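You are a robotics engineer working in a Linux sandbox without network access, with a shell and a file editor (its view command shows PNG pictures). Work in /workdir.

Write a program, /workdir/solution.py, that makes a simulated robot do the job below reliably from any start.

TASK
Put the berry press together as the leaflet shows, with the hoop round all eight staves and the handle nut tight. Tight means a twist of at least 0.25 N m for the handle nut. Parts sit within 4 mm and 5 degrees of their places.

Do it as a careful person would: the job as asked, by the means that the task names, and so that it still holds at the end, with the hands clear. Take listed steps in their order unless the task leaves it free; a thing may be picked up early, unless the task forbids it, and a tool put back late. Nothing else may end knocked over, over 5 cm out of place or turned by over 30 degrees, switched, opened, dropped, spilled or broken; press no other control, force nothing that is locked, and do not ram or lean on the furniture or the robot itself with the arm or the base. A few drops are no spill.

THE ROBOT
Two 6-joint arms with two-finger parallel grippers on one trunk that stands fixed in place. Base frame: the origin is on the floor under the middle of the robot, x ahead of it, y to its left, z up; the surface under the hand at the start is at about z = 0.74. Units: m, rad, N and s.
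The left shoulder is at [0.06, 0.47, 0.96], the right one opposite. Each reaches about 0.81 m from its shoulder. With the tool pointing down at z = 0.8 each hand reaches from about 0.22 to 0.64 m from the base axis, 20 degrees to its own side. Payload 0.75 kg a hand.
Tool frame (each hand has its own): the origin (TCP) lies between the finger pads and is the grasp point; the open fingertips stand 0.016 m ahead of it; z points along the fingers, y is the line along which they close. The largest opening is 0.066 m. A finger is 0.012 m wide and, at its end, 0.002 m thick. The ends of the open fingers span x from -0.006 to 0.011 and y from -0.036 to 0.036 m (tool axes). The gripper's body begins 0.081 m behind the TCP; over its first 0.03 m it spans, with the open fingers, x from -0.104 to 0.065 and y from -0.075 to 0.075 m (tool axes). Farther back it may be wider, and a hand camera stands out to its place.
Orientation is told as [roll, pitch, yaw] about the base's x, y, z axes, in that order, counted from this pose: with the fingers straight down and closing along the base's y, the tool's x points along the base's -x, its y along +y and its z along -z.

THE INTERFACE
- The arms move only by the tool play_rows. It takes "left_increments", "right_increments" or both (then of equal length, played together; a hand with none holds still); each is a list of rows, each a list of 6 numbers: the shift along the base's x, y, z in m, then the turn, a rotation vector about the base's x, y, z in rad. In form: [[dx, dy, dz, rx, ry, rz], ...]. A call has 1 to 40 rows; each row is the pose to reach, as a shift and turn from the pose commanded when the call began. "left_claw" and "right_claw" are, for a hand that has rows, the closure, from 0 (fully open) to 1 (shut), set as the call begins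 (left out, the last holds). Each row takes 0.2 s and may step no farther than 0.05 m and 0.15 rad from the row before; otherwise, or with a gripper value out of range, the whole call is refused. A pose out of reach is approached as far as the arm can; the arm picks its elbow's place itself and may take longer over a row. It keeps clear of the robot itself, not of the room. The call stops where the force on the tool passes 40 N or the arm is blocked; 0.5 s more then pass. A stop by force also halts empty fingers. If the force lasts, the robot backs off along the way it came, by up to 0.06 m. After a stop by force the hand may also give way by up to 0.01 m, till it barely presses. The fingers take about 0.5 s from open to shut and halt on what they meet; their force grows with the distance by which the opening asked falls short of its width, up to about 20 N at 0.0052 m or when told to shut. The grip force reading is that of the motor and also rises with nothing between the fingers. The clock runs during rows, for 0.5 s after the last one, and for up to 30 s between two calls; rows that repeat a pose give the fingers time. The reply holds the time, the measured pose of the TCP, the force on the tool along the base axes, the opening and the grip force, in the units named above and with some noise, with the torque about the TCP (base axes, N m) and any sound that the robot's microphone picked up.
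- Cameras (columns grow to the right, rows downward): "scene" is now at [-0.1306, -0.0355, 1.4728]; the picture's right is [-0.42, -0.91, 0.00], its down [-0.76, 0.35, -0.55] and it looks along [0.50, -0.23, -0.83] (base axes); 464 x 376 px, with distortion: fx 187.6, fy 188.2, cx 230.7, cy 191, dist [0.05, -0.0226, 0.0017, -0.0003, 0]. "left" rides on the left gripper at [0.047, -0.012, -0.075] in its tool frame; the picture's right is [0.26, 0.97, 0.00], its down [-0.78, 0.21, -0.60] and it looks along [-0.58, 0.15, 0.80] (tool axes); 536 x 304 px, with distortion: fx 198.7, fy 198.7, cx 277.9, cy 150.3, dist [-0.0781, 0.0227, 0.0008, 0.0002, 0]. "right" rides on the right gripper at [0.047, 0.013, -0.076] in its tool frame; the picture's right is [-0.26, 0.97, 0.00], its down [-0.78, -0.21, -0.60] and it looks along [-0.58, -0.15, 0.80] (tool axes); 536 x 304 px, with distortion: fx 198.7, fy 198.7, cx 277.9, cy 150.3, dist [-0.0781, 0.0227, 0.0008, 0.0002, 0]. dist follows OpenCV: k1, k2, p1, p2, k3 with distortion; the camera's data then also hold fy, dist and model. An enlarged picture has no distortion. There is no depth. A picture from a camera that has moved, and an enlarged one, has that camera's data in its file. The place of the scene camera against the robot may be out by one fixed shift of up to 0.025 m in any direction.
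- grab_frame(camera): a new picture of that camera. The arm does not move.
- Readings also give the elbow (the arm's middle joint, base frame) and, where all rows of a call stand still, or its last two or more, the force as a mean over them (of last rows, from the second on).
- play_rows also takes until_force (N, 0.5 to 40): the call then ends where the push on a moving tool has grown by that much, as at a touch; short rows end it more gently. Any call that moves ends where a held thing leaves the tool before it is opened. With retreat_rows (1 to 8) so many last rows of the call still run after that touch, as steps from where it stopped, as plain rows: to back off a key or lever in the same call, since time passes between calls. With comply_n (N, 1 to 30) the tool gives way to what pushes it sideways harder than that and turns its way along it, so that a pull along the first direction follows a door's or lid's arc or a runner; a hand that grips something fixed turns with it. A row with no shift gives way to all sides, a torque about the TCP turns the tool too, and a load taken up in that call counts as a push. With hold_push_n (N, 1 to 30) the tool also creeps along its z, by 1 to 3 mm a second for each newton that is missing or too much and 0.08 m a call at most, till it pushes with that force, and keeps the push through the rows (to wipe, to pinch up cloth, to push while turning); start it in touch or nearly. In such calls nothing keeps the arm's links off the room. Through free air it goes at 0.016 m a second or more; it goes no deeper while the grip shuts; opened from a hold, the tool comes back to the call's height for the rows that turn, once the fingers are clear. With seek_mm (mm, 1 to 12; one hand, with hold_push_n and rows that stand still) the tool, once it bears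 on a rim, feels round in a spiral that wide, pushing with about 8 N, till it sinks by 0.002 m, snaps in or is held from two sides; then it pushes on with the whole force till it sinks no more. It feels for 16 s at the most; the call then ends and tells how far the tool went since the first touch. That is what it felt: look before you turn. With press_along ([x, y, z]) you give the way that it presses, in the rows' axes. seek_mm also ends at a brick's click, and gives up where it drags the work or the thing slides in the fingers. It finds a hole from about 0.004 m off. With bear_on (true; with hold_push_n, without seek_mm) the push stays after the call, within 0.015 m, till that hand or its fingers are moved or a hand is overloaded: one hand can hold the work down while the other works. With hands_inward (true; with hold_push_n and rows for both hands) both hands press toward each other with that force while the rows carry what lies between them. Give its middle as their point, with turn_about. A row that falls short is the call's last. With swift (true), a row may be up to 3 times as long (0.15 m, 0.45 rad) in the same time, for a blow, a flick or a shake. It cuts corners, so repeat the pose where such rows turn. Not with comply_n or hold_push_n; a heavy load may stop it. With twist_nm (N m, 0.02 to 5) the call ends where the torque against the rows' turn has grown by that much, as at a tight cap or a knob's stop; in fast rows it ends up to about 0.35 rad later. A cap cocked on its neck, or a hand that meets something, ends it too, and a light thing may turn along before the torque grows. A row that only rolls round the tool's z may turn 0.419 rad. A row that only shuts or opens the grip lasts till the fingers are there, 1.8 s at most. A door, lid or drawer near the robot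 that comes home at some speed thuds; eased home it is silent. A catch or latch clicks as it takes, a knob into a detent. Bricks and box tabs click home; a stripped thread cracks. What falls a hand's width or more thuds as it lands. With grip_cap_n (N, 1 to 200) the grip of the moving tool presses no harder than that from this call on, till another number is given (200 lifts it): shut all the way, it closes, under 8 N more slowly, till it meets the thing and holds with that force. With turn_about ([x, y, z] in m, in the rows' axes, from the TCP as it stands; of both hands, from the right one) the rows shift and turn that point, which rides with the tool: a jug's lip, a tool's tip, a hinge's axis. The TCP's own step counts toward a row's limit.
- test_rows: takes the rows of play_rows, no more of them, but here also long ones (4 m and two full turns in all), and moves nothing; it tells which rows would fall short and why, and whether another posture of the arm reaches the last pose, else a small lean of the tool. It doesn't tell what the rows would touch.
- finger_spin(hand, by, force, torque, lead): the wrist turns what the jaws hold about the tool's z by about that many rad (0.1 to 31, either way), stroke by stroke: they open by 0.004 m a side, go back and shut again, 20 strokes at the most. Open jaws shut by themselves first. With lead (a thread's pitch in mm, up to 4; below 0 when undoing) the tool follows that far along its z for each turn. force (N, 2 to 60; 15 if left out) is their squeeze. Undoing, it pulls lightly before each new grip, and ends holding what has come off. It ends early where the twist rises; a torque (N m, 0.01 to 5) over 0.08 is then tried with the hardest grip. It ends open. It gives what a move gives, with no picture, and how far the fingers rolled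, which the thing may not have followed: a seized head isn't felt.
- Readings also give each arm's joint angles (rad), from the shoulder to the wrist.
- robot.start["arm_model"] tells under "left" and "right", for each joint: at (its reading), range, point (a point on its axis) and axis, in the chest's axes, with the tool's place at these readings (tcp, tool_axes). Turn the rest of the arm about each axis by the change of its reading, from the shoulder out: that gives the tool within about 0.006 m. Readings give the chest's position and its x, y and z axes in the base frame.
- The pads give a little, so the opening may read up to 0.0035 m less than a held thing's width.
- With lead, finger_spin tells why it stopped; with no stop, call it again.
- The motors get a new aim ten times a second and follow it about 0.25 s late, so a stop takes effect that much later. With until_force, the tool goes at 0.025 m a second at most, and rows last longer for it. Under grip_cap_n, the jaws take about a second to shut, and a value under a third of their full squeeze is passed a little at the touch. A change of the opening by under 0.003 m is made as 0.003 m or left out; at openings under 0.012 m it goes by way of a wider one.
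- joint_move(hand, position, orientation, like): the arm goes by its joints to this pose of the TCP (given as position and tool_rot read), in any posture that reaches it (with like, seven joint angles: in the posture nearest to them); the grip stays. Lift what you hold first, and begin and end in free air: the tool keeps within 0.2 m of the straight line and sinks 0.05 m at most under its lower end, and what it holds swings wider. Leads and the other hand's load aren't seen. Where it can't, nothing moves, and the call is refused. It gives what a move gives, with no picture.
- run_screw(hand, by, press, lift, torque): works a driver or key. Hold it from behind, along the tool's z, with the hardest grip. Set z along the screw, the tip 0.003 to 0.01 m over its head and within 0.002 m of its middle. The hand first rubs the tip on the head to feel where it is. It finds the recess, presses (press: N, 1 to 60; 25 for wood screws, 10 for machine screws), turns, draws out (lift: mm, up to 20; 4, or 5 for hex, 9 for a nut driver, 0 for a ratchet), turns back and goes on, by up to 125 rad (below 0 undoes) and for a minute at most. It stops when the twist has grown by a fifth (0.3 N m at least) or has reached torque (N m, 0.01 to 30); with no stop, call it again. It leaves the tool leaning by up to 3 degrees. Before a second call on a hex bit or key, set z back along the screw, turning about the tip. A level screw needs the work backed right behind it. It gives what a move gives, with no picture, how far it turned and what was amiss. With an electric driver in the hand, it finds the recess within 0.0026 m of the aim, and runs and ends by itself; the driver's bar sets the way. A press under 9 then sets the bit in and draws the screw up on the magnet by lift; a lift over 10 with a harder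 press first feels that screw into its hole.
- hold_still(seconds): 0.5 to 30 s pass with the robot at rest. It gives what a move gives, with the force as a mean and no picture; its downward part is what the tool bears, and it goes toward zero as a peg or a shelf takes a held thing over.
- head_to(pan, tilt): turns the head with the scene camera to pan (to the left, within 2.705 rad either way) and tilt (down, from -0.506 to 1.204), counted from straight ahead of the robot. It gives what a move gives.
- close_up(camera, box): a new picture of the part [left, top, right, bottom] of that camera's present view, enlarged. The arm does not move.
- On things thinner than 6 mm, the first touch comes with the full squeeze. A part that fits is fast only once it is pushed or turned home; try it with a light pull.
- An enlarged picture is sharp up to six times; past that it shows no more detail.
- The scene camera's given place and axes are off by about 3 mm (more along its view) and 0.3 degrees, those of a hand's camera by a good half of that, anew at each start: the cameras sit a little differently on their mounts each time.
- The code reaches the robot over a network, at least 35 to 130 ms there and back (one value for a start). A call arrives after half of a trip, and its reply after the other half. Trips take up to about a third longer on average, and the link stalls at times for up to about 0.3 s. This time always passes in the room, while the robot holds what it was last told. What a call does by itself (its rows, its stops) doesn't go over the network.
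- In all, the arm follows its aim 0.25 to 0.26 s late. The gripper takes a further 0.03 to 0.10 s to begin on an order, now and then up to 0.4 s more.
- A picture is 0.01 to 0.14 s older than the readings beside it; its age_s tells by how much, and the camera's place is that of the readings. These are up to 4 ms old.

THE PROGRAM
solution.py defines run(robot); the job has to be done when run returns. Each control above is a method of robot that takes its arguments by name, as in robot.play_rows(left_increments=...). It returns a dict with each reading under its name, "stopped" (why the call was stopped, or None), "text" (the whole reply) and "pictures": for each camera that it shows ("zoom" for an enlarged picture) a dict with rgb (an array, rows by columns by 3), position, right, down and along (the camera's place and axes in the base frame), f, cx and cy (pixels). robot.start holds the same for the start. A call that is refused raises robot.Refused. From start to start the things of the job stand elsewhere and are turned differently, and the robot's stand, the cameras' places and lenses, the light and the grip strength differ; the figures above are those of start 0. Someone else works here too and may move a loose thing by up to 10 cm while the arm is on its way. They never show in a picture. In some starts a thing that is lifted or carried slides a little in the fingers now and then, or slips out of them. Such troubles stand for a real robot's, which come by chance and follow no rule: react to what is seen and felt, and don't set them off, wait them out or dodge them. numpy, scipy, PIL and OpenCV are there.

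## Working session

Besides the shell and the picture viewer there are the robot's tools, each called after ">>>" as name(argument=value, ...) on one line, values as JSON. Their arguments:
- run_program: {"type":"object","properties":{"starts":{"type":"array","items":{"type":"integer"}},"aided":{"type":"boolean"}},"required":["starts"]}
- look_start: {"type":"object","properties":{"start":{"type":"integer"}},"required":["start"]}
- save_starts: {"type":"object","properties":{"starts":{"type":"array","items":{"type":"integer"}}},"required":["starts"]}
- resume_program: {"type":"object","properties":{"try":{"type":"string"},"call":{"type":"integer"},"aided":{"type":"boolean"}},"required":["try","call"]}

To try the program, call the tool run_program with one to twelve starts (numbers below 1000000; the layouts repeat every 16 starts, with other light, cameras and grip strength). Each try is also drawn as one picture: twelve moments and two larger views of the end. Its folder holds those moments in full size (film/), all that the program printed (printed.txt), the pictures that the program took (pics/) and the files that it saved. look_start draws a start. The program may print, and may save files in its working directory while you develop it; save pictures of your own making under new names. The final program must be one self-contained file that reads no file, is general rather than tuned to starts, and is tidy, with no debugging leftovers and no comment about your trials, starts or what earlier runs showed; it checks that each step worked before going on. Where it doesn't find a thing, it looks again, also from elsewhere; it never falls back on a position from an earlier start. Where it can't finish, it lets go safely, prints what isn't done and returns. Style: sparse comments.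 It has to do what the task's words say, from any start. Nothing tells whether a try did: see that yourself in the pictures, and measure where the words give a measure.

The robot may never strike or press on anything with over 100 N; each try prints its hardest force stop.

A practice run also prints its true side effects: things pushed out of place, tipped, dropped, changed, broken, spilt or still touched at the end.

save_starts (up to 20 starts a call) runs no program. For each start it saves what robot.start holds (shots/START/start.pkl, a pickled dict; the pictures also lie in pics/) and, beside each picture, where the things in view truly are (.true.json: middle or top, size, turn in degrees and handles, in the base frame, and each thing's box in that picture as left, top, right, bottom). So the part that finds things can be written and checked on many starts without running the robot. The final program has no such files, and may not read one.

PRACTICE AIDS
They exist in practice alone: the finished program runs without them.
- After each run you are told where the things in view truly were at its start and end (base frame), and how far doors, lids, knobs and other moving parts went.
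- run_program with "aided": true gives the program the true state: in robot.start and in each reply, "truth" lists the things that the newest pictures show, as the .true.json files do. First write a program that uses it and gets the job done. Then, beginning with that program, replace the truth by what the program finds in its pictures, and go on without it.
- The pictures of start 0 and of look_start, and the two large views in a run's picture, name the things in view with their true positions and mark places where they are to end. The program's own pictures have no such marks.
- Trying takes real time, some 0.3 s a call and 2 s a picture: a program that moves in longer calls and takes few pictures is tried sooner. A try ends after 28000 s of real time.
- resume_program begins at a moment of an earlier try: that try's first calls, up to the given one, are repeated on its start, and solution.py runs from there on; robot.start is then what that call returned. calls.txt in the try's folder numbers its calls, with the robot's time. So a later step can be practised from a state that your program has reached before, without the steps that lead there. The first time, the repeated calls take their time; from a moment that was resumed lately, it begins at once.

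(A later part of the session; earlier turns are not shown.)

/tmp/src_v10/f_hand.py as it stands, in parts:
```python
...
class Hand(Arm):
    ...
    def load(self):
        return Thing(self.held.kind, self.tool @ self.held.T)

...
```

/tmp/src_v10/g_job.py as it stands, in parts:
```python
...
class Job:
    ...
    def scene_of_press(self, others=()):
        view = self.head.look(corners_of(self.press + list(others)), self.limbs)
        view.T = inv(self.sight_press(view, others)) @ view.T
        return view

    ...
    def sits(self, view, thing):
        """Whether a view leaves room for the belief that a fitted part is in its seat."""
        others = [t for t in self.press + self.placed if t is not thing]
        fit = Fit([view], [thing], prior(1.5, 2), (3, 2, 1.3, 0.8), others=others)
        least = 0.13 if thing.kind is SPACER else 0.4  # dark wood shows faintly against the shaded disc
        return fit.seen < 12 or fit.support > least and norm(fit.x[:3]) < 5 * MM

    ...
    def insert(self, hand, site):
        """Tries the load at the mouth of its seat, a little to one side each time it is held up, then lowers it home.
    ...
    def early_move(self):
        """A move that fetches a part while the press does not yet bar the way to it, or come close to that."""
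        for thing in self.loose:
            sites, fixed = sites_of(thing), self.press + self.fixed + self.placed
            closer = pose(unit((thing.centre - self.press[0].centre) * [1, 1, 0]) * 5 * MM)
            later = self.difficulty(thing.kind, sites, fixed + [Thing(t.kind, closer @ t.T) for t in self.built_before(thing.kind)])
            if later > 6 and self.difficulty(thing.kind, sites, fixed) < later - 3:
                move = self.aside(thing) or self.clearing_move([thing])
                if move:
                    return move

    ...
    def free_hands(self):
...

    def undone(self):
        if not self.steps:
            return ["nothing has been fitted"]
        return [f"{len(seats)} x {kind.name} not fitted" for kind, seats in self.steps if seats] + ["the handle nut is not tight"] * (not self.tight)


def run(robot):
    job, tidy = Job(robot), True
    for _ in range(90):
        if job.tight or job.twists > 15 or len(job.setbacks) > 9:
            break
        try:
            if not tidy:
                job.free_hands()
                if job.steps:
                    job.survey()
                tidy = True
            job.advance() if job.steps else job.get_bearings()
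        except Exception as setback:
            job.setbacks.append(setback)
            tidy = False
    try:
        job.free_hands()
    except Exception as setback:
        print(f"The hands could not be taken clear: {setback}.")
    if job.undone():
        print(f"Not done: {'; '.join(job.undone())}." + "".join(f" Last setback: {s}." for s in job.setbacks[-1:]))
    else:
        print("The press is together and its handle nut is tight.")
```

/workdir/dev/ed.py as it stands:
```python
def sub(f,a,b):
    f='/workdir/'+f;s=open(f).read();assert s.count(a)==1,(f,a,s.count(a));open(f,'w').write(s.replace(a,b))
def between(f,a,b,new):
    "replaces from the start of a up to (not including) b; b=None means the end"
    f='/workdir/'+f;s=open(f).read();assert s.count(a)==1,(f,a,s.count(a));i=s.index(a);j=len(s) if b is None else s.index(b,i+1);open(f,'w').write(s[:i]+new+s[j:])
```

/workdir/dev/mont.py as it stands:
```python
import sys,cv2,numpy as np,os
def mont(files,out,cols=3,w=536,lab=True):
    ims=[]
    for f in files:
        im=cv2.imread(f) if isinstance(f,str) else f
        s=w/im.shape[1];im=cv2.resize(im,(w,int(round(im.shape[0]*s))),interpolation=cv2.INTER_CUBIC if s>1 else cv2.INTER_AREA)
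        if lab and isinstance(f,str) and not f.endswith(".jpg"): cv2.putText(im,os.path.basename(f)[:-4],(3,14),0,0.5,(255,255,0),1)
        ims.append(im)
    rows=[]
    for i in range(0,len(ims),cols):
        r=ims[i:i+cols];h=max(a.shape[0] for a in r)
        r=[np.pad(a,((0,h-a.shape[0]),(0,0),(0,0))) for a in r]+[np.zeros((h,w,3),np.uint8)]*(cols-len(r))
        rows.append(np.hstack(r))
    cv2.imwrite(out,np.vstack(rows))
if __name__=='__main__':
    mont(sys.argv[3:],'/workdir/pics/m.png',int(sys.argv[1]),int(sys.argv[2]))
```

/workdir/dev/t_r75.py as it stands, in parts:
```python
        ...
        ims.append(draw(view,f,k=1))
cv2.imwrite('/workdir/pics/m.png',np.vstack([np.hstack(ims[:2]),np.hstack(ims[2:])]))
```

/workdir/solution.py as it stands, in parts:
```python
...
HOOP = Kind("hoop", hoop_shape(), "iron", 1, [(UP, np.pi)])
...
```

```bash
cd /workdir; cat > /tmp/e3.py <<'EOF'
import sys; sys.path.insert(0,'dev')
from ed import *
sub('src/g_job.py','''    def undone(self):
''','''    def hoop_holds(self):
        """The hoop only rests on the staves, so the later steps may have shaken it off."""
        return all(self.sits(self.scene_of_press(), t) for t in self.placed if t.kind is HOOP)

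    def undone(self):
''')
between('src/g_job.py','''    try:
        job.free_hands()
    except Exception as setback:
        print(f"The hands''',None,'''    undone = job.undone()
    try:
        job.free_hands()
        undone += ["the hoop has left its seat"] * (not job.hoop_holds())
    except Exception as setback:
        undone.append(f"the hands could not be taken clear ({setback})")
    if undone:
        print(f"Not done: {'; '.join(undone)}." + "".join(f" Last setback: {s}." for s in job.setbacks[-1:]))
    else:
        print("The press is together and its handle nut is tight.")
''')
sub('src/g_job.py','''        """A move that fetches a part while the press does not yet bar the way to it, or come close to that."""''','''        """A move that fetches a part now, if the press would later bar the way to it or all but do so."""''')
EOF
python3 /tmp/e3.py; dev/build.sh; python3 -m py_compile solution.py; tail -32 solution.py; grep -n "open(\|truth\|pickle\|print(" solution.py; awk 'length>150' solution.py | wc -l; cp -r src /tmp/src_v11; md5sum solution.py
```

```text
    def undone(self):
        if not self.steps:
            return ["nothing has been fitted"]
        return [f"{len(seats)} x {kind.name} not fitted" for kind, seats in self.steps if seats] + ["the handle nut is not tight"] * (not self.tight)


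def run(robot):
    job, tidy = Job(robot), True
    for _ in range(90):
        if job.tight or job.twists > 15 or len(job.setbacks) > 9:
            break
        try:
            if not tidy:
                job.free_hands()
                if job.steps:
                    job.survey()
                tidy = True
            job.advance() if job.steps else job.get_bearings()
        except Exception as setback:
            job.setbacks.append(setback)
            tidy = False
    undone = job.undone()
    try:
        job.free_hands()
        undone += ["the hoop has left its seat"] * (not job.hoop_holds())
    except Exception as setback:
        undone.append(f"the hands could not be taken clear ({setback})")
    if undone:
        print(f"Not done: {'; '.join(undone)}." + "".join(f" Last setback: {s}." for s in job.setbacks[-1:]))
    else:
        print("The press is together and its handle nut is tight.")
1822:        print(f"Not done: {'; '.join(undone)}." + "".join(f" Last setback: {s}." for s in job.setbacks[-1:]))
1824:        print("The press is together and its handle nut is tight.")
5
7071d8ee9aba9c58f15262ff1b41009a  solution.py
```

>>> run_program(starts=[113,114,116,119,120,121,122,123])

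```text
start 113: the program ran to its end; ended at 1203 s after 1074 calls; force stops 0; side effects: none; picture: runs/047_start113/film.png
truly, at the start (base frame, m): screw sleeve middle [0.392, 0.027, 0.775], turned 27.0 degrees; oak pressing disc middle [0.3, -0.365, 0.754], turned 83.0 degrees; spacer block middle [0.355, 0.227, 0.749], turned 18.0 degrees; spacer block middle [0.483, 0.356, 0.749], turned 106.0 degrees; thrust head middle [0.274, -0.505, 0.748], turned -170.0 degrees; brass ring middle [0.361, -0.481, 0.744], turned -69.0 degrees; basket stave middle [0.317, 0.042, 0.79], turned 66.0 degrees; basket stave middle [0.254, -0.075, 0.79], turned 109.0 degrees; basket stave middle [0.602, -0.147, 0.79], turned -49.0 degrees; basket stave middle [0.309, -0.182, 0.79], turned -87.0 degrees; basket stave middle [0.468, -0.012, 0.79], turned -23.0 degrees; basket stave middle [0.515, -0.057, 0.79], turned 77.0 degrees; basket stave middle [0.314, -0.071, 0.79], turned -35.0 degrees; basket stave middle [0.656, -0.105, 0.79], turned -78.0 degrees; iron hoop middle [0.521, -0.504, 0.748], turned -106.0 degrees; handle nut middle [0.312, -0.25, 0.752], turned -142.0 degrees
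truly, at the end (base frame, m): screw sleeve middle [0.445, -0.149, 0.811], turned -68.0 degrees; oak pressing disc middle [0.446, -0.15, 0.86], turned 175.0 degrees; spacer block middle [0.444, -0.15, 0.883], turned 46.0 degrees; spacer block middle [0.445, -0.149, 0.901], turned 121.0 degrees; thrust head middle [0.446, -0.15, 0.918], turned 111.0 degrees; brass ring middle [0.445, -0.149, 0.93], turned 123.0 degrees; basket stave middle [0.387, -0.15, 0.826], turned 1.0 degrees; basket stave middle [0.485, -0.11, 0.826], turned 45.0 degrees; basket stave middle [0.503, -0.15, 0.826], turned 0.0 degrees; basket stave middle [0.445, -0.093, 0.826], turned -90.0 degrees; basket stave middle [0.445, -0.207, 0.826], turned -90.0 degrees; basket stave middle [0.404, -0.109, 0.826], turned 134.0 degrees; basket stave middle [0.486, -0.191, 0.826], turned -45.0 degrees; basket stave middle [0.404, -0.191, 0.826], turned 45.0 degrees; iron hoop middle [0.445, -0.15, 0.864], turned 93.0 degrees; handle nut middle [0.445, -0.15, 0.946], turned -8.0 degrees
The press is together and its handle nut is tight.

start 114: the program ran to its end; ended at 1327 s after 1032 calls; force stops 0; side effects: none; picture: runs/047_start114/film.png
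truly, at the start (base frame, m): screw sleeve middle [0.301, -0.112, 0.775], turned 132.0 degrees; oak pressing disc middle [0.311, -0.348, 0.754], turned 42.0 degrees; spacer block middle [0.553, -0.072, 0.749], turned 51.0 degrees; spacer block middle [0.288, 0.354, 0.749], turned 100.0 degrees; thrust head middle [0.556, -0.273, 0.748], turned -87.0 degrees; brass ring middle [0.272, -0.527, 0.744], turned -62.0 degrees; basket stave middle [0.388, 0.199, 0.79], turned 160.0 degrees; basket stave middle [0.313, 0.012, 0.79], turned -156.0 degrees; basket stave middle [0.42, -0.032, 0.79], turned -155.0 degrees; basket stave middle [0.626, 0.082, 0.79], turned -69.0 degrees; basket stave middle [0.383, 0.039, 0.79], turned -19.0 degrees; basket stave middle [0.29, 0.211, 0.79], turned 109.0 degrees; basket stave middle [0.559, 0.304, 0.79], turned -107.0 degrees; basket stave middle [0.372, 0.114, 0.79], turned 160.0 degrees; iron hoop middle [0.542, -0.448, 0.748], turned -90.0 degrees; handle nut middle [0.295, 0.092, 0.752], turned 165.0 degrees
truly, at the end (base frame, m): screw sleeve middle [0.445, -0.15, 0.811], turned 13.0 degrees; oak pressing disc middle [0.445, -0.149, 0.86], turned 142.0 degrees; spacer block middle [0.446, -0.15, 0.883], turned -43.0 degrees; spacer block middle [0.446, -0.149, 0.901], turned 75.0 degrees; thrust head middle [0.445, -0.15, 0.918], turned -161.0 degrees; brass ring middle [0.445, -0.15, 0.93], turned 137.0 degrees; basket stave middle [0.387, -0.15, 0.826], turned 0.0 degrees; basket stave middle [0.486, -0.109, 0.826], turned 45.0 degrees; basket stave middle [0.486, -0.19, 0.826], turned 135.0 degrees; basket stave middle [0.404, -0.191, 0.826], turned 45.0 degrees; basket stave middle [0.503, -0.15, 0.826], turned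 0.0 degrees; basket stave middle [0.445, -0.207, 0.826], turned -90.0 degrees; basket stave middle [0.404, -0.109, 0.826], turned -45.0 degrees; basket stave middle [0.445, -0.092, 0.826], turned 90.0 degrees; iron hoop middle [0.445, -0.15, 0.864], turned -87.0 degrees; handle nut middle [0.445, -0.15, 0.946], turned 129.0 degrees
The press is together and its handle nut is tight.

start 116: the program ran to its end; ended at 798 s after 766 calls; force stops 0; side effects: none; picture: runs/047_start116/film.png
truly, at the start (base frame, m): screw sleeve middle [0.308, -0.033, 0.775], turned -161.0 degrees; oak pressing disc middle [0.613, -0.11, 0.754], turned -125.0 degrees; spacer block middle [0.419, 0.303, 0.749], turned 57.0 degrees; spacer block middle [0.424, 0.178, 0.749], turned 53.0 degrees; thrust head middle [0.329, -0.327, 0.748], turned -45.0 degrees; brass ring middle [0.483, -0.397, 0.744], turned -78.0 degrees; basket stave middle [0.73, 0.265, 0.79], turned 5.0 degrees; basket stave middle [0.76, 0.168, 0.79], turned -85.0 degrees; basket stave middle [0.357, 0.153, 0.79], turned 153.0 degrees; basket stave middle [0.663, 0.229, 0.79], turned -146.0 degrees; basket stave middle [0.406, 0.426, 0.79], turned 102.0 degrees; basket stave middle [0.67, 0.043, 0.79], turned 125.0 degrees; basket stave middle [0.347, 0.279, 0.79], turned -88.0 degrees; basket stave middle [0.597, 0.486, 0.746], turned -140.0 degrees; iron hoop middle [0.608, -0.339, 0.748], turned 89.0 degrees; handle nut middle [0.485, -0.171, 0.752], turned 125.0 degrees
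truly, at the end (base frame, m): screw sleeve middle [0.496, 0.001, 0.811], turned 179.0 degrees; oak pressing disc middle [0.613, -0.11, 0.754], turned -125.0 degrees; spacer block middle [0.419, 0.303, 0.749], turned 57.0 degrees; spacer block middle [0.424, 0.178, 0.749], turned 53.0 degrees; thrust head middle [0.329, -0.327, 0.748], turned -45.0 degrees; brass ring middle [0.483, -0.397, 0.744], turned -78.0 degrees; basket stave middle [0.536, -0.041, 0.826], turned 135.0 degrees; basket stave middle [0.454, 0.041, 0.826], turned 135.0 degrees; basket stave middle [0.553, 0.0, 0.826], turned -180.0 degrees; basket stave middle [0.742, 0.226, 0.746], turned -28.0 degrees; basket stave middle [0.537, 0.041, 0.826], turned -135.0 degrees; basket stave middle [0.495, -0.058, 0.826], turned -90.0 degrees; basket stave middle [0.495, 0.058, 0.826], turned 90.0 degrees; basket stave middle [0.437, 0.0, 0.826], turned 0.0 degrees; iron hoop middle [0.608, -0.339, 0.748], turned 89.0 degrees; handle nut middle [0.485, -0.171, 0.752], turned 125.0 degrees
Not done: 1 x stave not fitted; 1 x hoop not fitted; 1 x pressing disc not fitted; 1 x spacer not fitted; 1 x spacer not fitted; 1 x thrust head not fitted; 1 x brass ring not fitted; 1 x handle nut not fitted; the handle nut is not tight. Last setback: no stave is within reach.

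start 119: the program ran to its end; ended at 1083 s after 874 calls; force stops 0; side effects: none; picture: runs/047_start119/film.png
truly, at the start (base frame, m): screw sleeve middle [0.295, 0.046, 0.775], turned -158.0 degrees; oak pressing disc middle [0.373, -0.412, 0.754], turned 80.0 degrees; spacer block middle [0.299, -0.108, 0.749], turned 102.0 degrees; spacer block middle [0.284, 0.226, 0.749], turned 148.0 degrees; thrust head middle [0.354, -0.534, 0.748], turned -87.0 degrees; brass ring middle [0.308, -0.598, 0.744], turned -97.0 degrees; basket stave middle [0.615, -0.086, 0.79], turned -80.0 degrees; basket stave middle [0.329, -0.046, 0.79], turned -68.0 degrees; basket stave middle [0.417, -0.072, 0.79], turned 86.0 degrees; basket stave middle [0.6, 0.195, 0.79], turned -25.0 degrees; basket stave middle [0.298, 0.116, 0.79], turned 134.0 degrees; basket stave middle [0.6, -0.185, 0.79], turned -131.0 degrees; basket stave middle [0.615, -0.271, 0.79], turned 38.0 degrees; basket stave middle [0.482, -0.341, 0.79], turned 173.0 degrees; iron hoop middle [0.532, -0.487, 0.748], turned -97.0 degrees; handle nut middle [0.328, -0.262, 0.752], turned 93.0 degrees
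truly, at the end (base frame, m): screw sleeve middle [0.445, -0.199, 0.811], turned 166.0 degrees; oak pressing disc middle [0.445, -0.2, 0.86], turned 14.0 degrees; spacer block middle [0.446, -0.2, 0.883], turned 78.0 degrees; spacer block middle [0.446, -0.199, 0.901], turned 46.0 degrees; thrust head middle [0.444, -0.2, 0.918], turned -140.0 degrees; brass ring middle [0.444, -0.2, 0.93], turned -157.0 degrees; basket stave middle [0.404, -0.241, 0.826], turned 45.0 degrees; basket stave middle [0.445, -0.142, 0.826], turned 90.0 degrees; basket stave middle [0.502, -0.2, 0.826], turned -180.0 degrees; basket stave middle [0.445, -0.257, 0.826], turned 90.0 degrees; basket stave middle [0.486, -0.159, 0.826], turned 45.0 degrees; basket stave middle [0.404, -0.158, 0.826], turned 135.0 degrees; basket stave middle [0.387, -0.2, 0.826], turned 0.0 degrees; basket stave middle [0.486, -0.24, 0.826], turned -45.0 degrees; iron hoop middle [0.444, -0.2, 0.864], turned -87.0 degrees; handle nut middle [0.445, -0.2, 0.946], turned -48.0 degrees
The press is together and its handle nut is tight.

start 120: the program ran to its end; ended at 1377 s after 1126 calls; force stops 0; side effects: none; picture: runs/047_start120/film.png
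truly, at the start (base frame, m): screw sleeve middle [0.43, -0.005, 0.775], turned 3.0 degrees; oak pressing disc middle [0.341, -0.371, 0.754], turned -172.0 degrees; spacer block middle [0.286, 0.217, 0.749], turned 175.0 degrees; spacer block middle [0.622, 0.051, 0.749], turned -55.0 degrees; thrust head middle [0.509, -0.62, 0.748], turned -142.0 degrees; brass ring middle [0.303, -0.541, 0.744], turned -55.0 degrees; basket stave middle [0.285, 0.11, 0.79], turned 160.0 degrees; basket stave middle [0.631, -0.047, 0.79], turned 167.0 degrees; basket stave middle [0.46, 0.35, 0.79], turned -19.0 degrees; basket stave middle [0.371, 0.073, 0.79], turned -168.0 degrees; basket stave middle [0.369, 0.141, 0.79], turned -96.0 degrees; basket stave middle [0.698, 0.049, 0.79], turned 92.0 degrees; basket stave middle [0.37, 0.249, 0.79], turned -136.0 degrees; basket stave middle [0.414, 0.338, 0.79], turned 89.0 degrees; iron hoop middle [0.521, -0.384, 0.748], turned -122.0 degrees; handle nut middle [0.283, -0.045, 0.752], turned 97.0 degrees
truly, at the end (base frame, m): screw sleeve middle [0.445, -0.149, 0.811], turned -10.0 degrees; oak pressing disc middle [0.446, -0.151, 0.86], turned 74.0 degrees; spacer block middle [0.445, -0.15, 0.883], turned -169.0 degrees; spacer block middle [0.444, -0.15, 0.901], turned 20.0 degrees; thrust head middle [0.445, -0.151, 0.918], turned 132.0 degrees; brass ring middle [0.446, -0.15, 0.93], turned 152.0 degrees; basket stave middle [0.486, -0.109, 0.826], turned -135.0 degrees; basket stave middle [0.503, -0.15, 0.826], turned -180.0 degrees; basket stave middle [0.445, -0.207, 0.826], turned 90.0 degrees; basket stave middle [0.445, -0.092, 0.826], turned 90.0 degrees; basket stave middle [0.388, -0.15, 0.826], turned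 -180.0 degrees; basket stave middle [0.404, -0.19, 0.826], turned -135.0 degrees; basket stave middle [0.404, -0.109, 0.826], turned 135.0 degrees; basket stave middle [0.486, -0.191, 0.826], turned -45.0 degrees; iron hoop middle [0.446, -0.149, 0.864], turned -87.0 degrees; handle nut middle [0.445, -0.15, 0.946], turned -47.0 degrees
The press is together and its handle nut is tight.

start 121: the program ran to its end; ended at 1306 s after 1134 calls; force stops 0; side effects: none; picture: runs/047_start121/film.png
truly, at the start (base frame, m): screw sleeve middle [0.41, 0.025, 0.775], turned 24.0 degrees; oak pressing disc middle [0.558, -0.625, 0.754], turned -10.0 degrees; spacer block middle [0.66, -0.189, 0.749], turned -165.0 degrees; spacer block middle [0.32, 0.044, 0.749], turned -156.0 degrees; thrust head middle [0.344, -0.464, 0.748], turned 18.0 degrees; brass ring middle [0.361, -0.617, 0.744], turned -62.0 degrees; basket stave middle [0.599, -0.131, 0.79], turned 169.0 degrees; basket stave middle [0.305, -0.186, 0.79], turned 152.0 degrees; basket stave middle [0.702, 0.22, 0.79], turned -3.0 degrees; basket stave middle [0.385, -0.089, 0.79], turned -128.0 degrees; basket stave middle [0.654, -0.051, 0.79], turned 172.0 degrees; basket stave middle [0.65, 0.056, 0.79], turned -78.0 degrees; basket stave middle [0.33, -0.255, 0.79], turned 87.0 degrees; basket stave middle [0.434, 0.1, 0.79], turned 165.0 degrees; iron hoop middle [0.539, -0.411, 0.748], turned 23.0 degrees; handle nut middle [0.471, -0.059, 0.752], turned -14.0 degrees
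truly, at the end (base frame, m): screw sleeve middle [0.496, -0.2, 0.811], turned 10.0 degrees; oak pressing disc middle [0.496, -0.2, 0.86], turned 50.0 degrees; spacer block middle [0.496, -0.2, 0.901], turned 136.0 degrees; spacer block middle [0.496, -0.2, 0.883], turned 160.0 degrees; thrust head middle [0.496, -0.2, 0.918], turned 166.0 degrees; brass ring middle [0.496, -0.2, 0.93], turned -149.0 degrees; basket stave middle [0.552, -0.2, 0.826], turned -180.0 degrees; basket stave middle [0.536, -0.241, 0.826], turned -44.0 degrees; basket stave middle [0.495, -0.258, 0.826], turned -90.0 degrees; basket stave middle [0.495, -0.142, 0.826], turned -90.0 degrees; basket stave middle [0.454, -0.159, 0.826], turned 135.0 degrees; basket stave middle [0.455, -0.241, 0.826], turned 45.0 degrees; basket stave middle [0.536, -0.159, 0.826], turned -135.0 degrees; basket stave middle [0.438, -0.2, 0.826], turned -180.0 degrees; iron hoop middle [0.496, -0.199, 0.864], turned -86.0 degrees; handle nut middle [0.495, -0.2, 0.946], turned -48.0 degrees
The press is together and its handle nut is tight.

start 122: the program ran to its end; ended at 1248 s after 1015 calls; force stops 0; side effects: none; picture: runs/047_start122/film.png
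truly, at the start (base frame, m): screw sleeve middle [0.288, 0.075, 0.775], turned 45.0 degrees; oak pressing disc middle [0.301, -0.381, 0.754], turned -93.0 degrees; spacer block middle [0.623, 0.079, 0.749], turned 100.0 degrees; spacer block middle [0.293, 0.182, 0.749], turned -69.0 degrees; thrust head middle [0.329, -0.739, 0.748], turned -21.0 degrees; brass ring middle [0.454, -0.56, 0.744], turned -119.0 degrees; basket stave middle [0.3, 0.012, 0.79], turned -119.0 degrees; basket stave middle [0.386, 0.188, 0.79], turned 171.0 degrees; basket stave middle [0.613, 0.149, 0.758], turned 64.0 degrees; basket stave middle [0.553, -0.117, 0.79], turned -10.0 degrees; basket stave middle [0.349, 0.27, 0.79], turned 9.0 degrees; basket stave middle [0.424, 0.276, 0.79], turned -169.0 degrees; basket stave middle [0.303, -0.2, 0.79], turned -109.0 degrees; basket stave middle [0.577, -0.061, 0.79], turned 87.0 degrees; iron hoop middle [0.556, -0.407, 0.748], turned -90.0 degrees; handle nut middle [0.398, -0.036, 0.752], turned -24.0 degrees
truly, at the end (base frame, m): screw sleeve middle [0.445, -0.2, 0.811], turned 44.0 degrees; oak pressing disc middle [0.446, -0.2, 0.86], turned 178.0 degrees; spacer block middle [0.445, -0.199, 0.901], turned -33.0 degrees; spacer block middle [0.445, -0.199, 0.883], turned -91.0 degrees; thrust head middle [0.445, -0.201, 0.918], turned 103.0 degrees; brass ring middle [0.445, -0.2, 0.93], turned -61.0 degrees; basket stave middle [0.486, -0.24, 0.826], turned -45.0 degrees; basket stave middle [0.404, -0.241, 0.826], turned 45.0 degrees; basket stave middle [0.445, -0.257, 0.826], turned 90.0 degrees; basket stave middle [0.503, -0.2, 0.826], turned 0.0 degrees; basket stave middle [0.404, -0.16, 0.826], turned 135.0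 degrees; basket stave middle [0.388, -0.2, 0.826], turned -180.0 degrees; basket stave middle [0.445, -0.142, 0.826], turned 90.0 degrees; basket stave middle [0.486, -0.159, 0.826], turned 45.0 degrees; iron hoop middle [0.444, -0.199, 0.864], turned 93.0 degrees; handle nut middle [0.445, -0.2, 0.946], turned -48.0 degrees
The press is together and its handle nut is tight.

start 123: the program ran to its end; ended at 1512 s after 1179 calls; force stops 0; side effects: none; picture: runs/047_start123/film.png
truly, at the start (base frame, m): screw sleeve middle [0.328, 0.208, 0.775], turned -26.0 degrees; oak pressing disc middle [0.381, -0.208, 0.754], turned -106.0 degrees; spacer block middle [0.36, 0.061, 0.749], turned 66.0 degrees; spacer block middle [0.684, 0.307, 0.749], turned -169.0 degrees; thrust head middle [0.357, -0.343, 0.748], turned 57.0 degrees; brass ring middle [0.52, -0.507, 0.744], turned -97.0 degrees; basket stave middle [0.397, 0.196, 0.79], turned 27.0 degrees; basket stave middle [0.425, 0.261, 0.79], turned 155.0 degrees; basket stave middle [0.521, 0.458, 0.746], turned -163.0 degrees; basket stave middle [0.318, -0.074, 0.79], turned -173.0 degrees; basket stave middle [0.497, 0.09, 0.79], turned -106.0 degrees; basket stave middle [0.454, 0.423, 0.746], turned -126.0 degrees; basket stave middle [0.339, -0.004, 0.79], turned -114.0 degrees; basket stave middle [0.429, 0.415, 0.79], turned -162.0 degrees; iron hoop middle [0.569, -0.355, 0.748], turned -163.0 degrees; handle nut middle [0.602, -0.133, 0.752], turned 29.0 degrees
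truly, at the end (base frame, m): screw sleeve middle [0.494, -0.05, 0.811], turned -149.0 degrees; oak pressing disc middle [0.495, -0.051, 0.86], turned -171.0 degrees; spacer block middle [0.495, -0.05, 0.883], turned 89.0 degrees; spacer block middle [0.494, -0.049, 0.901], turned -161.0 degrees; thrust head middle [0.495, -0.049, 0.918], turned -31.0 degrees; brass ring middle [0.494, -0.051, 0.93], turned -103.0 degrees; basket stave middle [0.454, -0.009, 0.826], turned -45.0 degrees; basket stave middle [0.536, -0.009, 0.826], turned 45.0 degrees; basket stave middle [0.438, -0.05, 0.826], turned 0.0 degrees; basket stave middle [0.553, -0.05, 0.826], turned -180.0 degrees; basket stave middle [0.455, -0.091, 0.826], turned 45.0 degrees; basket stave middle [0.495, -0.107, 0.826], turned -90.0 degrees; basket stave middle [0.536, -0.091, 0.826], turned -45.0 degrees; basket stave middle [0.495, 0.008, 0.826], turned -90.0 degrees; iron hoop middle [0.496, -0.049, 0.864], turned -87.0 degrees; handle nut middle [0.495, -0.05, 0.946], turned -37.0 degrees
The press is together and its handle nut is tight.
```

```bash
cd /workdir; ls runs/047_start116 runs/047_start116/film; head -c 900 runs/047_start116/calls.txt; grep -n -i "thud\|stop\|left the tool" runs/047_start116/calls.txt | cut -c1-200 | head; cat dev/load.py
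```

```text
runs/047_start116:
calls.txt
film
film.png
pics
printed.txt
solution.py

runs/047_start116/film:
00_0s.png
01_32s.png
02_71s.png
03_96s.png
04_143s.png
05_182s.png
06_256s.png
07_320s.png
08_443s.png
09_552s.png
10_721s.png
11_798s.png
1 1.2 s head_to
2 1.3 s grab_frame
3 4.0 s play_rows
4 7.5 s play_rows
5 7.5 s close_up
6 7.6 s close_up
7 7.7 s close_up
8 7.7 s close_up
9 7.8 s close_up
10 7.9 s close_up
11 7.9 s close_up
12 8.0 s close_up
13 8.1 s close_up
14 8.2 s close_up
15 8.2 s close_up
16 8.3 s close_up
17 8.4 s close_up
18 8.4 s close_up
19 8.5 s close_up
20 8.6 s close_up
21 8.6 s close_up
22 24.8 s play_rows
23 26.0 s play_rows
24 27.1 s hold_still
25 27.1 s close_up
26 32.5 s play_rows
27 36.2 s play_rows
28 37.4 s play_rows
29 38.7 s hold_still
30 38.8 s close_up
31 43.6 s play_rows
32 44.8 s play_rows
33 45.8 s hold_still
34 45.9 s close_up
35 52.2 s play_rows
36 57.0 s play_rows
37 58.3 s play_rows
38 59.4 s hold_still
39 59.4 s close_up
40 65.5 s play_rows
41 66.7 s play_rows
42 67.8 s hold_still
43 67.9 s close_up
44 70.0 s play_rows
45 71.2 s play_rows
46 72.3 s hold_still
47 72.4 s close_up
48 76.9 import pickle,glob,cv2,numpy as np,json,os
def load(run):
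    """calls of a run, with the pictures put back in"""
    L=pickle.load(open(run+'/log.pkl','rb'))
    files=[f for f in sorted(glob.glob(run+'/pics/*.png'),key=lambda f:int(os.path.basename(f).split('_')[0])) if not os.path.basename(f).startswith('000')]
    i=0
    for d in L:
        for c,p in d['pictures'].items():
            while True:
                j=json.load(open(files[i][:-4]+'.json'))
                if files[i].endswith(c+'.png') and abs(j['f']-p['f'])<1e-3 and np.allclose(j['position'],p['position'],atol=2e-4): break
                i+=1
            p['rgb']=cv2.imread(files[i])[...,::-1].copy();p['file']=files[i];i+=1
    return L
```

View /workdir/runs/047_start116/film.png

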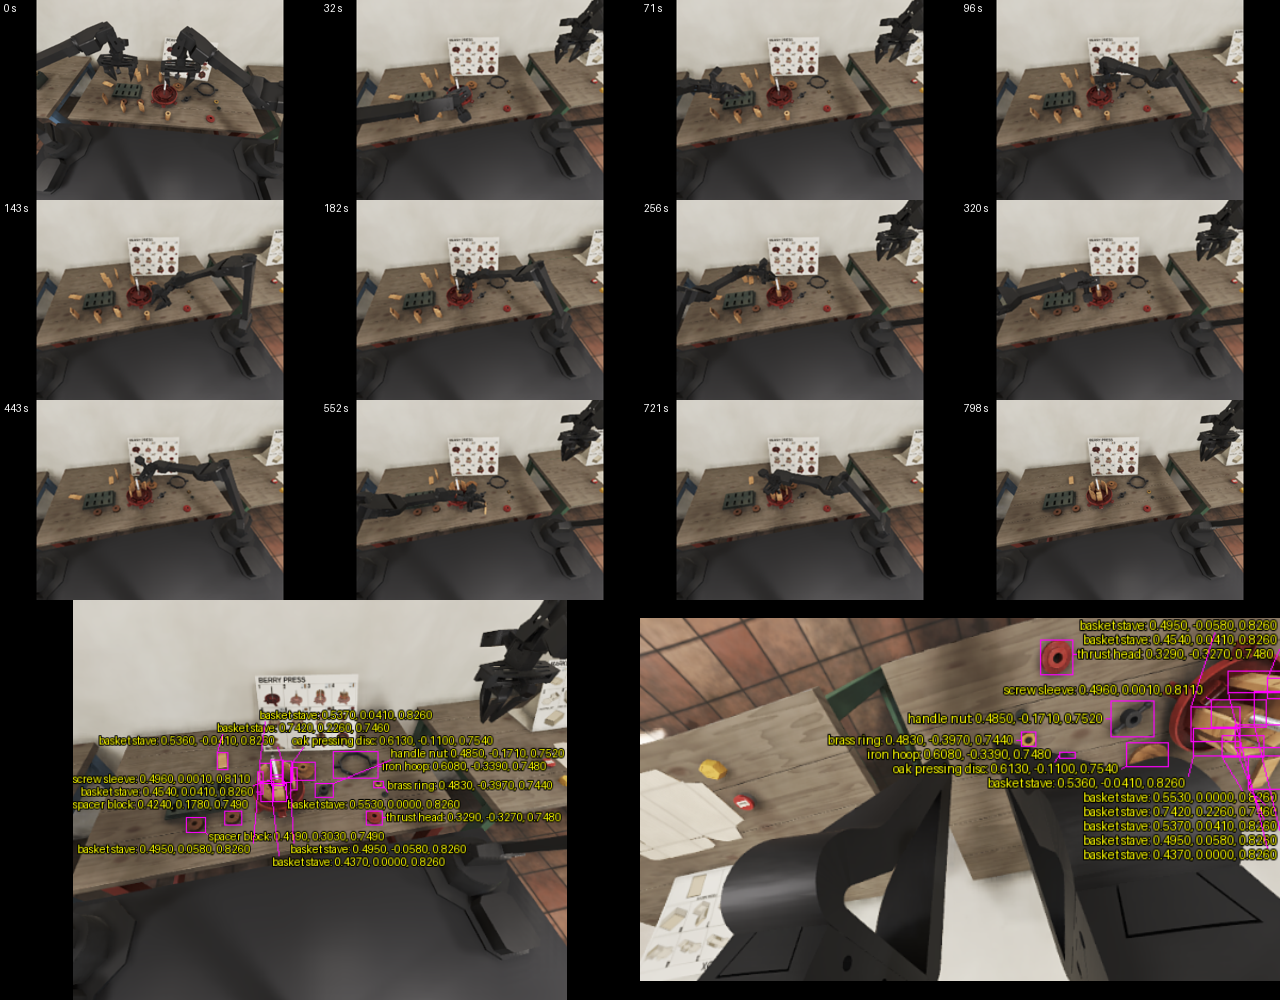

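```bash
cd /workdir; python3 - <<'EOF'
import cv2,glob,numpy as np
fs=sorted(glob.glob('runs/047_start116/film/*.png'))[3:]
ims=[]
for f in fs:
    im=cv2.imread(f); h,w=im.shape[:2]
    c=cv2.resize(im[int(h*.27):int(h*.62),int(w*.08):int(w*.5)],(420,280),interpolation=cv2.INTER_CUBIC); cv2.putText(c,f.split('/')[-1],(4,16),0,.5,(0,0,255),1); ims.append(c)
cv2.imwrite('pics/m.png',np.vstack([np.hstack(ims[i:i+3]) for i in (0,3,6)])); print(h,w)
EOF
ls runs/047_start116/pics | wc -l; python3 - <<'EOF'
import json,glob,numpy as np
for f in sorted(glob.glob('/workdir/runs/047_start116/pics/*_zoom.json'),key=lambda f:int(f.split('/')[-1].split('_')[0])):
    p=json.load(open(f)); pos=np.array(p['position']); al=np.array(p['along'])
    if pos[0]>.5 and pos[1]>.12: print(f.split('/')[-1][:4],(pos*1e3).round(),al.round(2),end=' | ')
EOF
```

```text
400 640
580
039_ [ 595.  253. 1035.] [-0.57 -0.67 -0.48] | 046_ [ 581.  182. 1040.] [-0.53 -0.28 -0.8 ] | 152_ [579. 353. 850.] [ 0.67 -0.69  0.28] | 157_ [596. 324. 836.] [ 0.67 -0.69  0.27] | 165_ [609. 303. 851.] [ 0.66 -0.71  0.26] | 241_ [549. 146. 912.] [ 0.15 -0.98  0.16] | 292_ [518. 464. 927.] [-0.88 -0.38 -0.28] | 295_ [501. 459. 898.] [-0.89 -0.37 -0.28] | 337_ [660. 282. 960.] [ 0.16 -0.14 -0.98] | 341_ [682. 286. 936.] [ 0.15 -0.15 -0.98] | 349_ [701. 287. 941.] [ 0.14 -0.14 -0.98] | 436_ [622. 582. 882.] [-0.15 -0.79 -0.6 ] | 441_ [622. 575. 844.] [-0.16 -0.79 -0.6 ] | 455_ [622. 571. 851.] [-0.15 -0.78 -0.6 ] | 486_ [580. 169. 859.] [ 0.69 -0.7   0.18] | 490_ [600. 140. 843.] [ 0.68 -0.71  0.18] | 497_ [610. 124. 852.] [ 0.67 -0.72  0.16] | 572_ [624. 194. 826.] [0.92 0.06 0.38] | 576_ [657. 187. 817.] [0.93 0.06 0.36] | 587_ [678. 183. 828.] [0.94 0.06 0.34] | 
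```

View /workdir/pics/m.png

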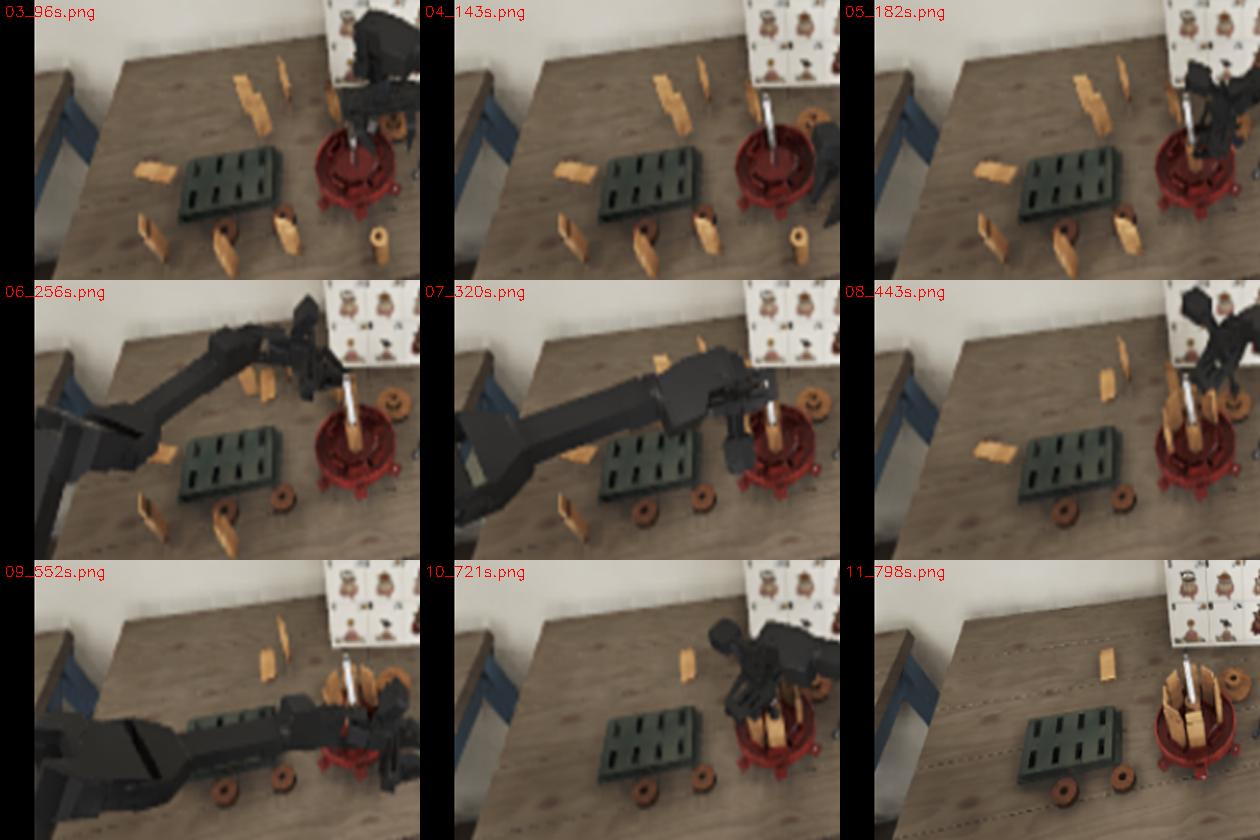

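```bash
cd /workdir; ls runs/047_start116/pics | grep -E "^1[5-8][0-9]_.*png" | tr '\n' ' '; sed -n 125,200p runs/047_start116/calls.txt | awk '{printf "%s:%s:%s ", $1,$2,substr($4,1,4)}'; python3 dev/mont.py 3 430 $(ls runs/047_start116/pics/1[5-7][0-9]_*.png | head -15)
```

```text
152_zoom.png 157_zoom.png 165_zoom.png 172_zoom.png 173_zoom.png 174_zoom.png 175_zoom.png 176_zoom.png 177_zoom.png 178_zoom.png 179_zoom.png 180_zoom.png 181_zoom.png 182_zoom.png 183_zoom.png 184_zoom.png 185_zoom.png 186_zoom.png 187_zoom.png 188_zoom.png 125:196.7:play 126:197.4:play 127:198.5:hold 128:198.5:clos 129:200.0:play 130:200.8:play 131:201.8:hold 132:201.9:clos 133:202.8:play 134:203.6:play 135:204.4:play 136:205.2:play 137:206.4:play 138:207.8:play 139:208.8:hold 140:208.9:clos 141:210.9:play 142:212.0:hold 143:213.4:play 144:214.7:play 145:218.8:play 146:218.9:clos 147:218.9:clos 148:219.0:clos 149:219.1:clos 150:219.1:clos 151:219.2:clos 152:219.3:clos 153:219.3:clos 154:219.4:clos 155:219.5:clos 156:219.5:clos 157:219.6:clos 158:219.7:clos 159:219.7:clos 160:219.8:clos 161:219.9:clos 162:219.9:clos 163:229.7:play 164:230.5:play 165:231.5:hold 166:231.6:clos 167:233.0:play 168:234.1:hold 169:234.2:clos 170:235.2:play 171:235.9:play 172:236.8:play 173:237.6:play 174:238.3:play 175:239.2:play 176:240.0:play 177:241.3:play 178:242.7:play 179:243.8:hold 180:243.8:clos 181:247.7:play 182:248.7:hold 183:248.8:clos 184:248.9:clos 185:249.0:clos 186:250.0:play 187:250.8:play 188:251.6:play 189:252.4:play 190:253.2:play 191:254.0:play 192:254.8:play 193:255.6:play 194:257.7:play 195:259.0:play 196:259.8:play 197:260.8:play 198:261.5:play 199:262.3:play 200:263.1:play 
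```

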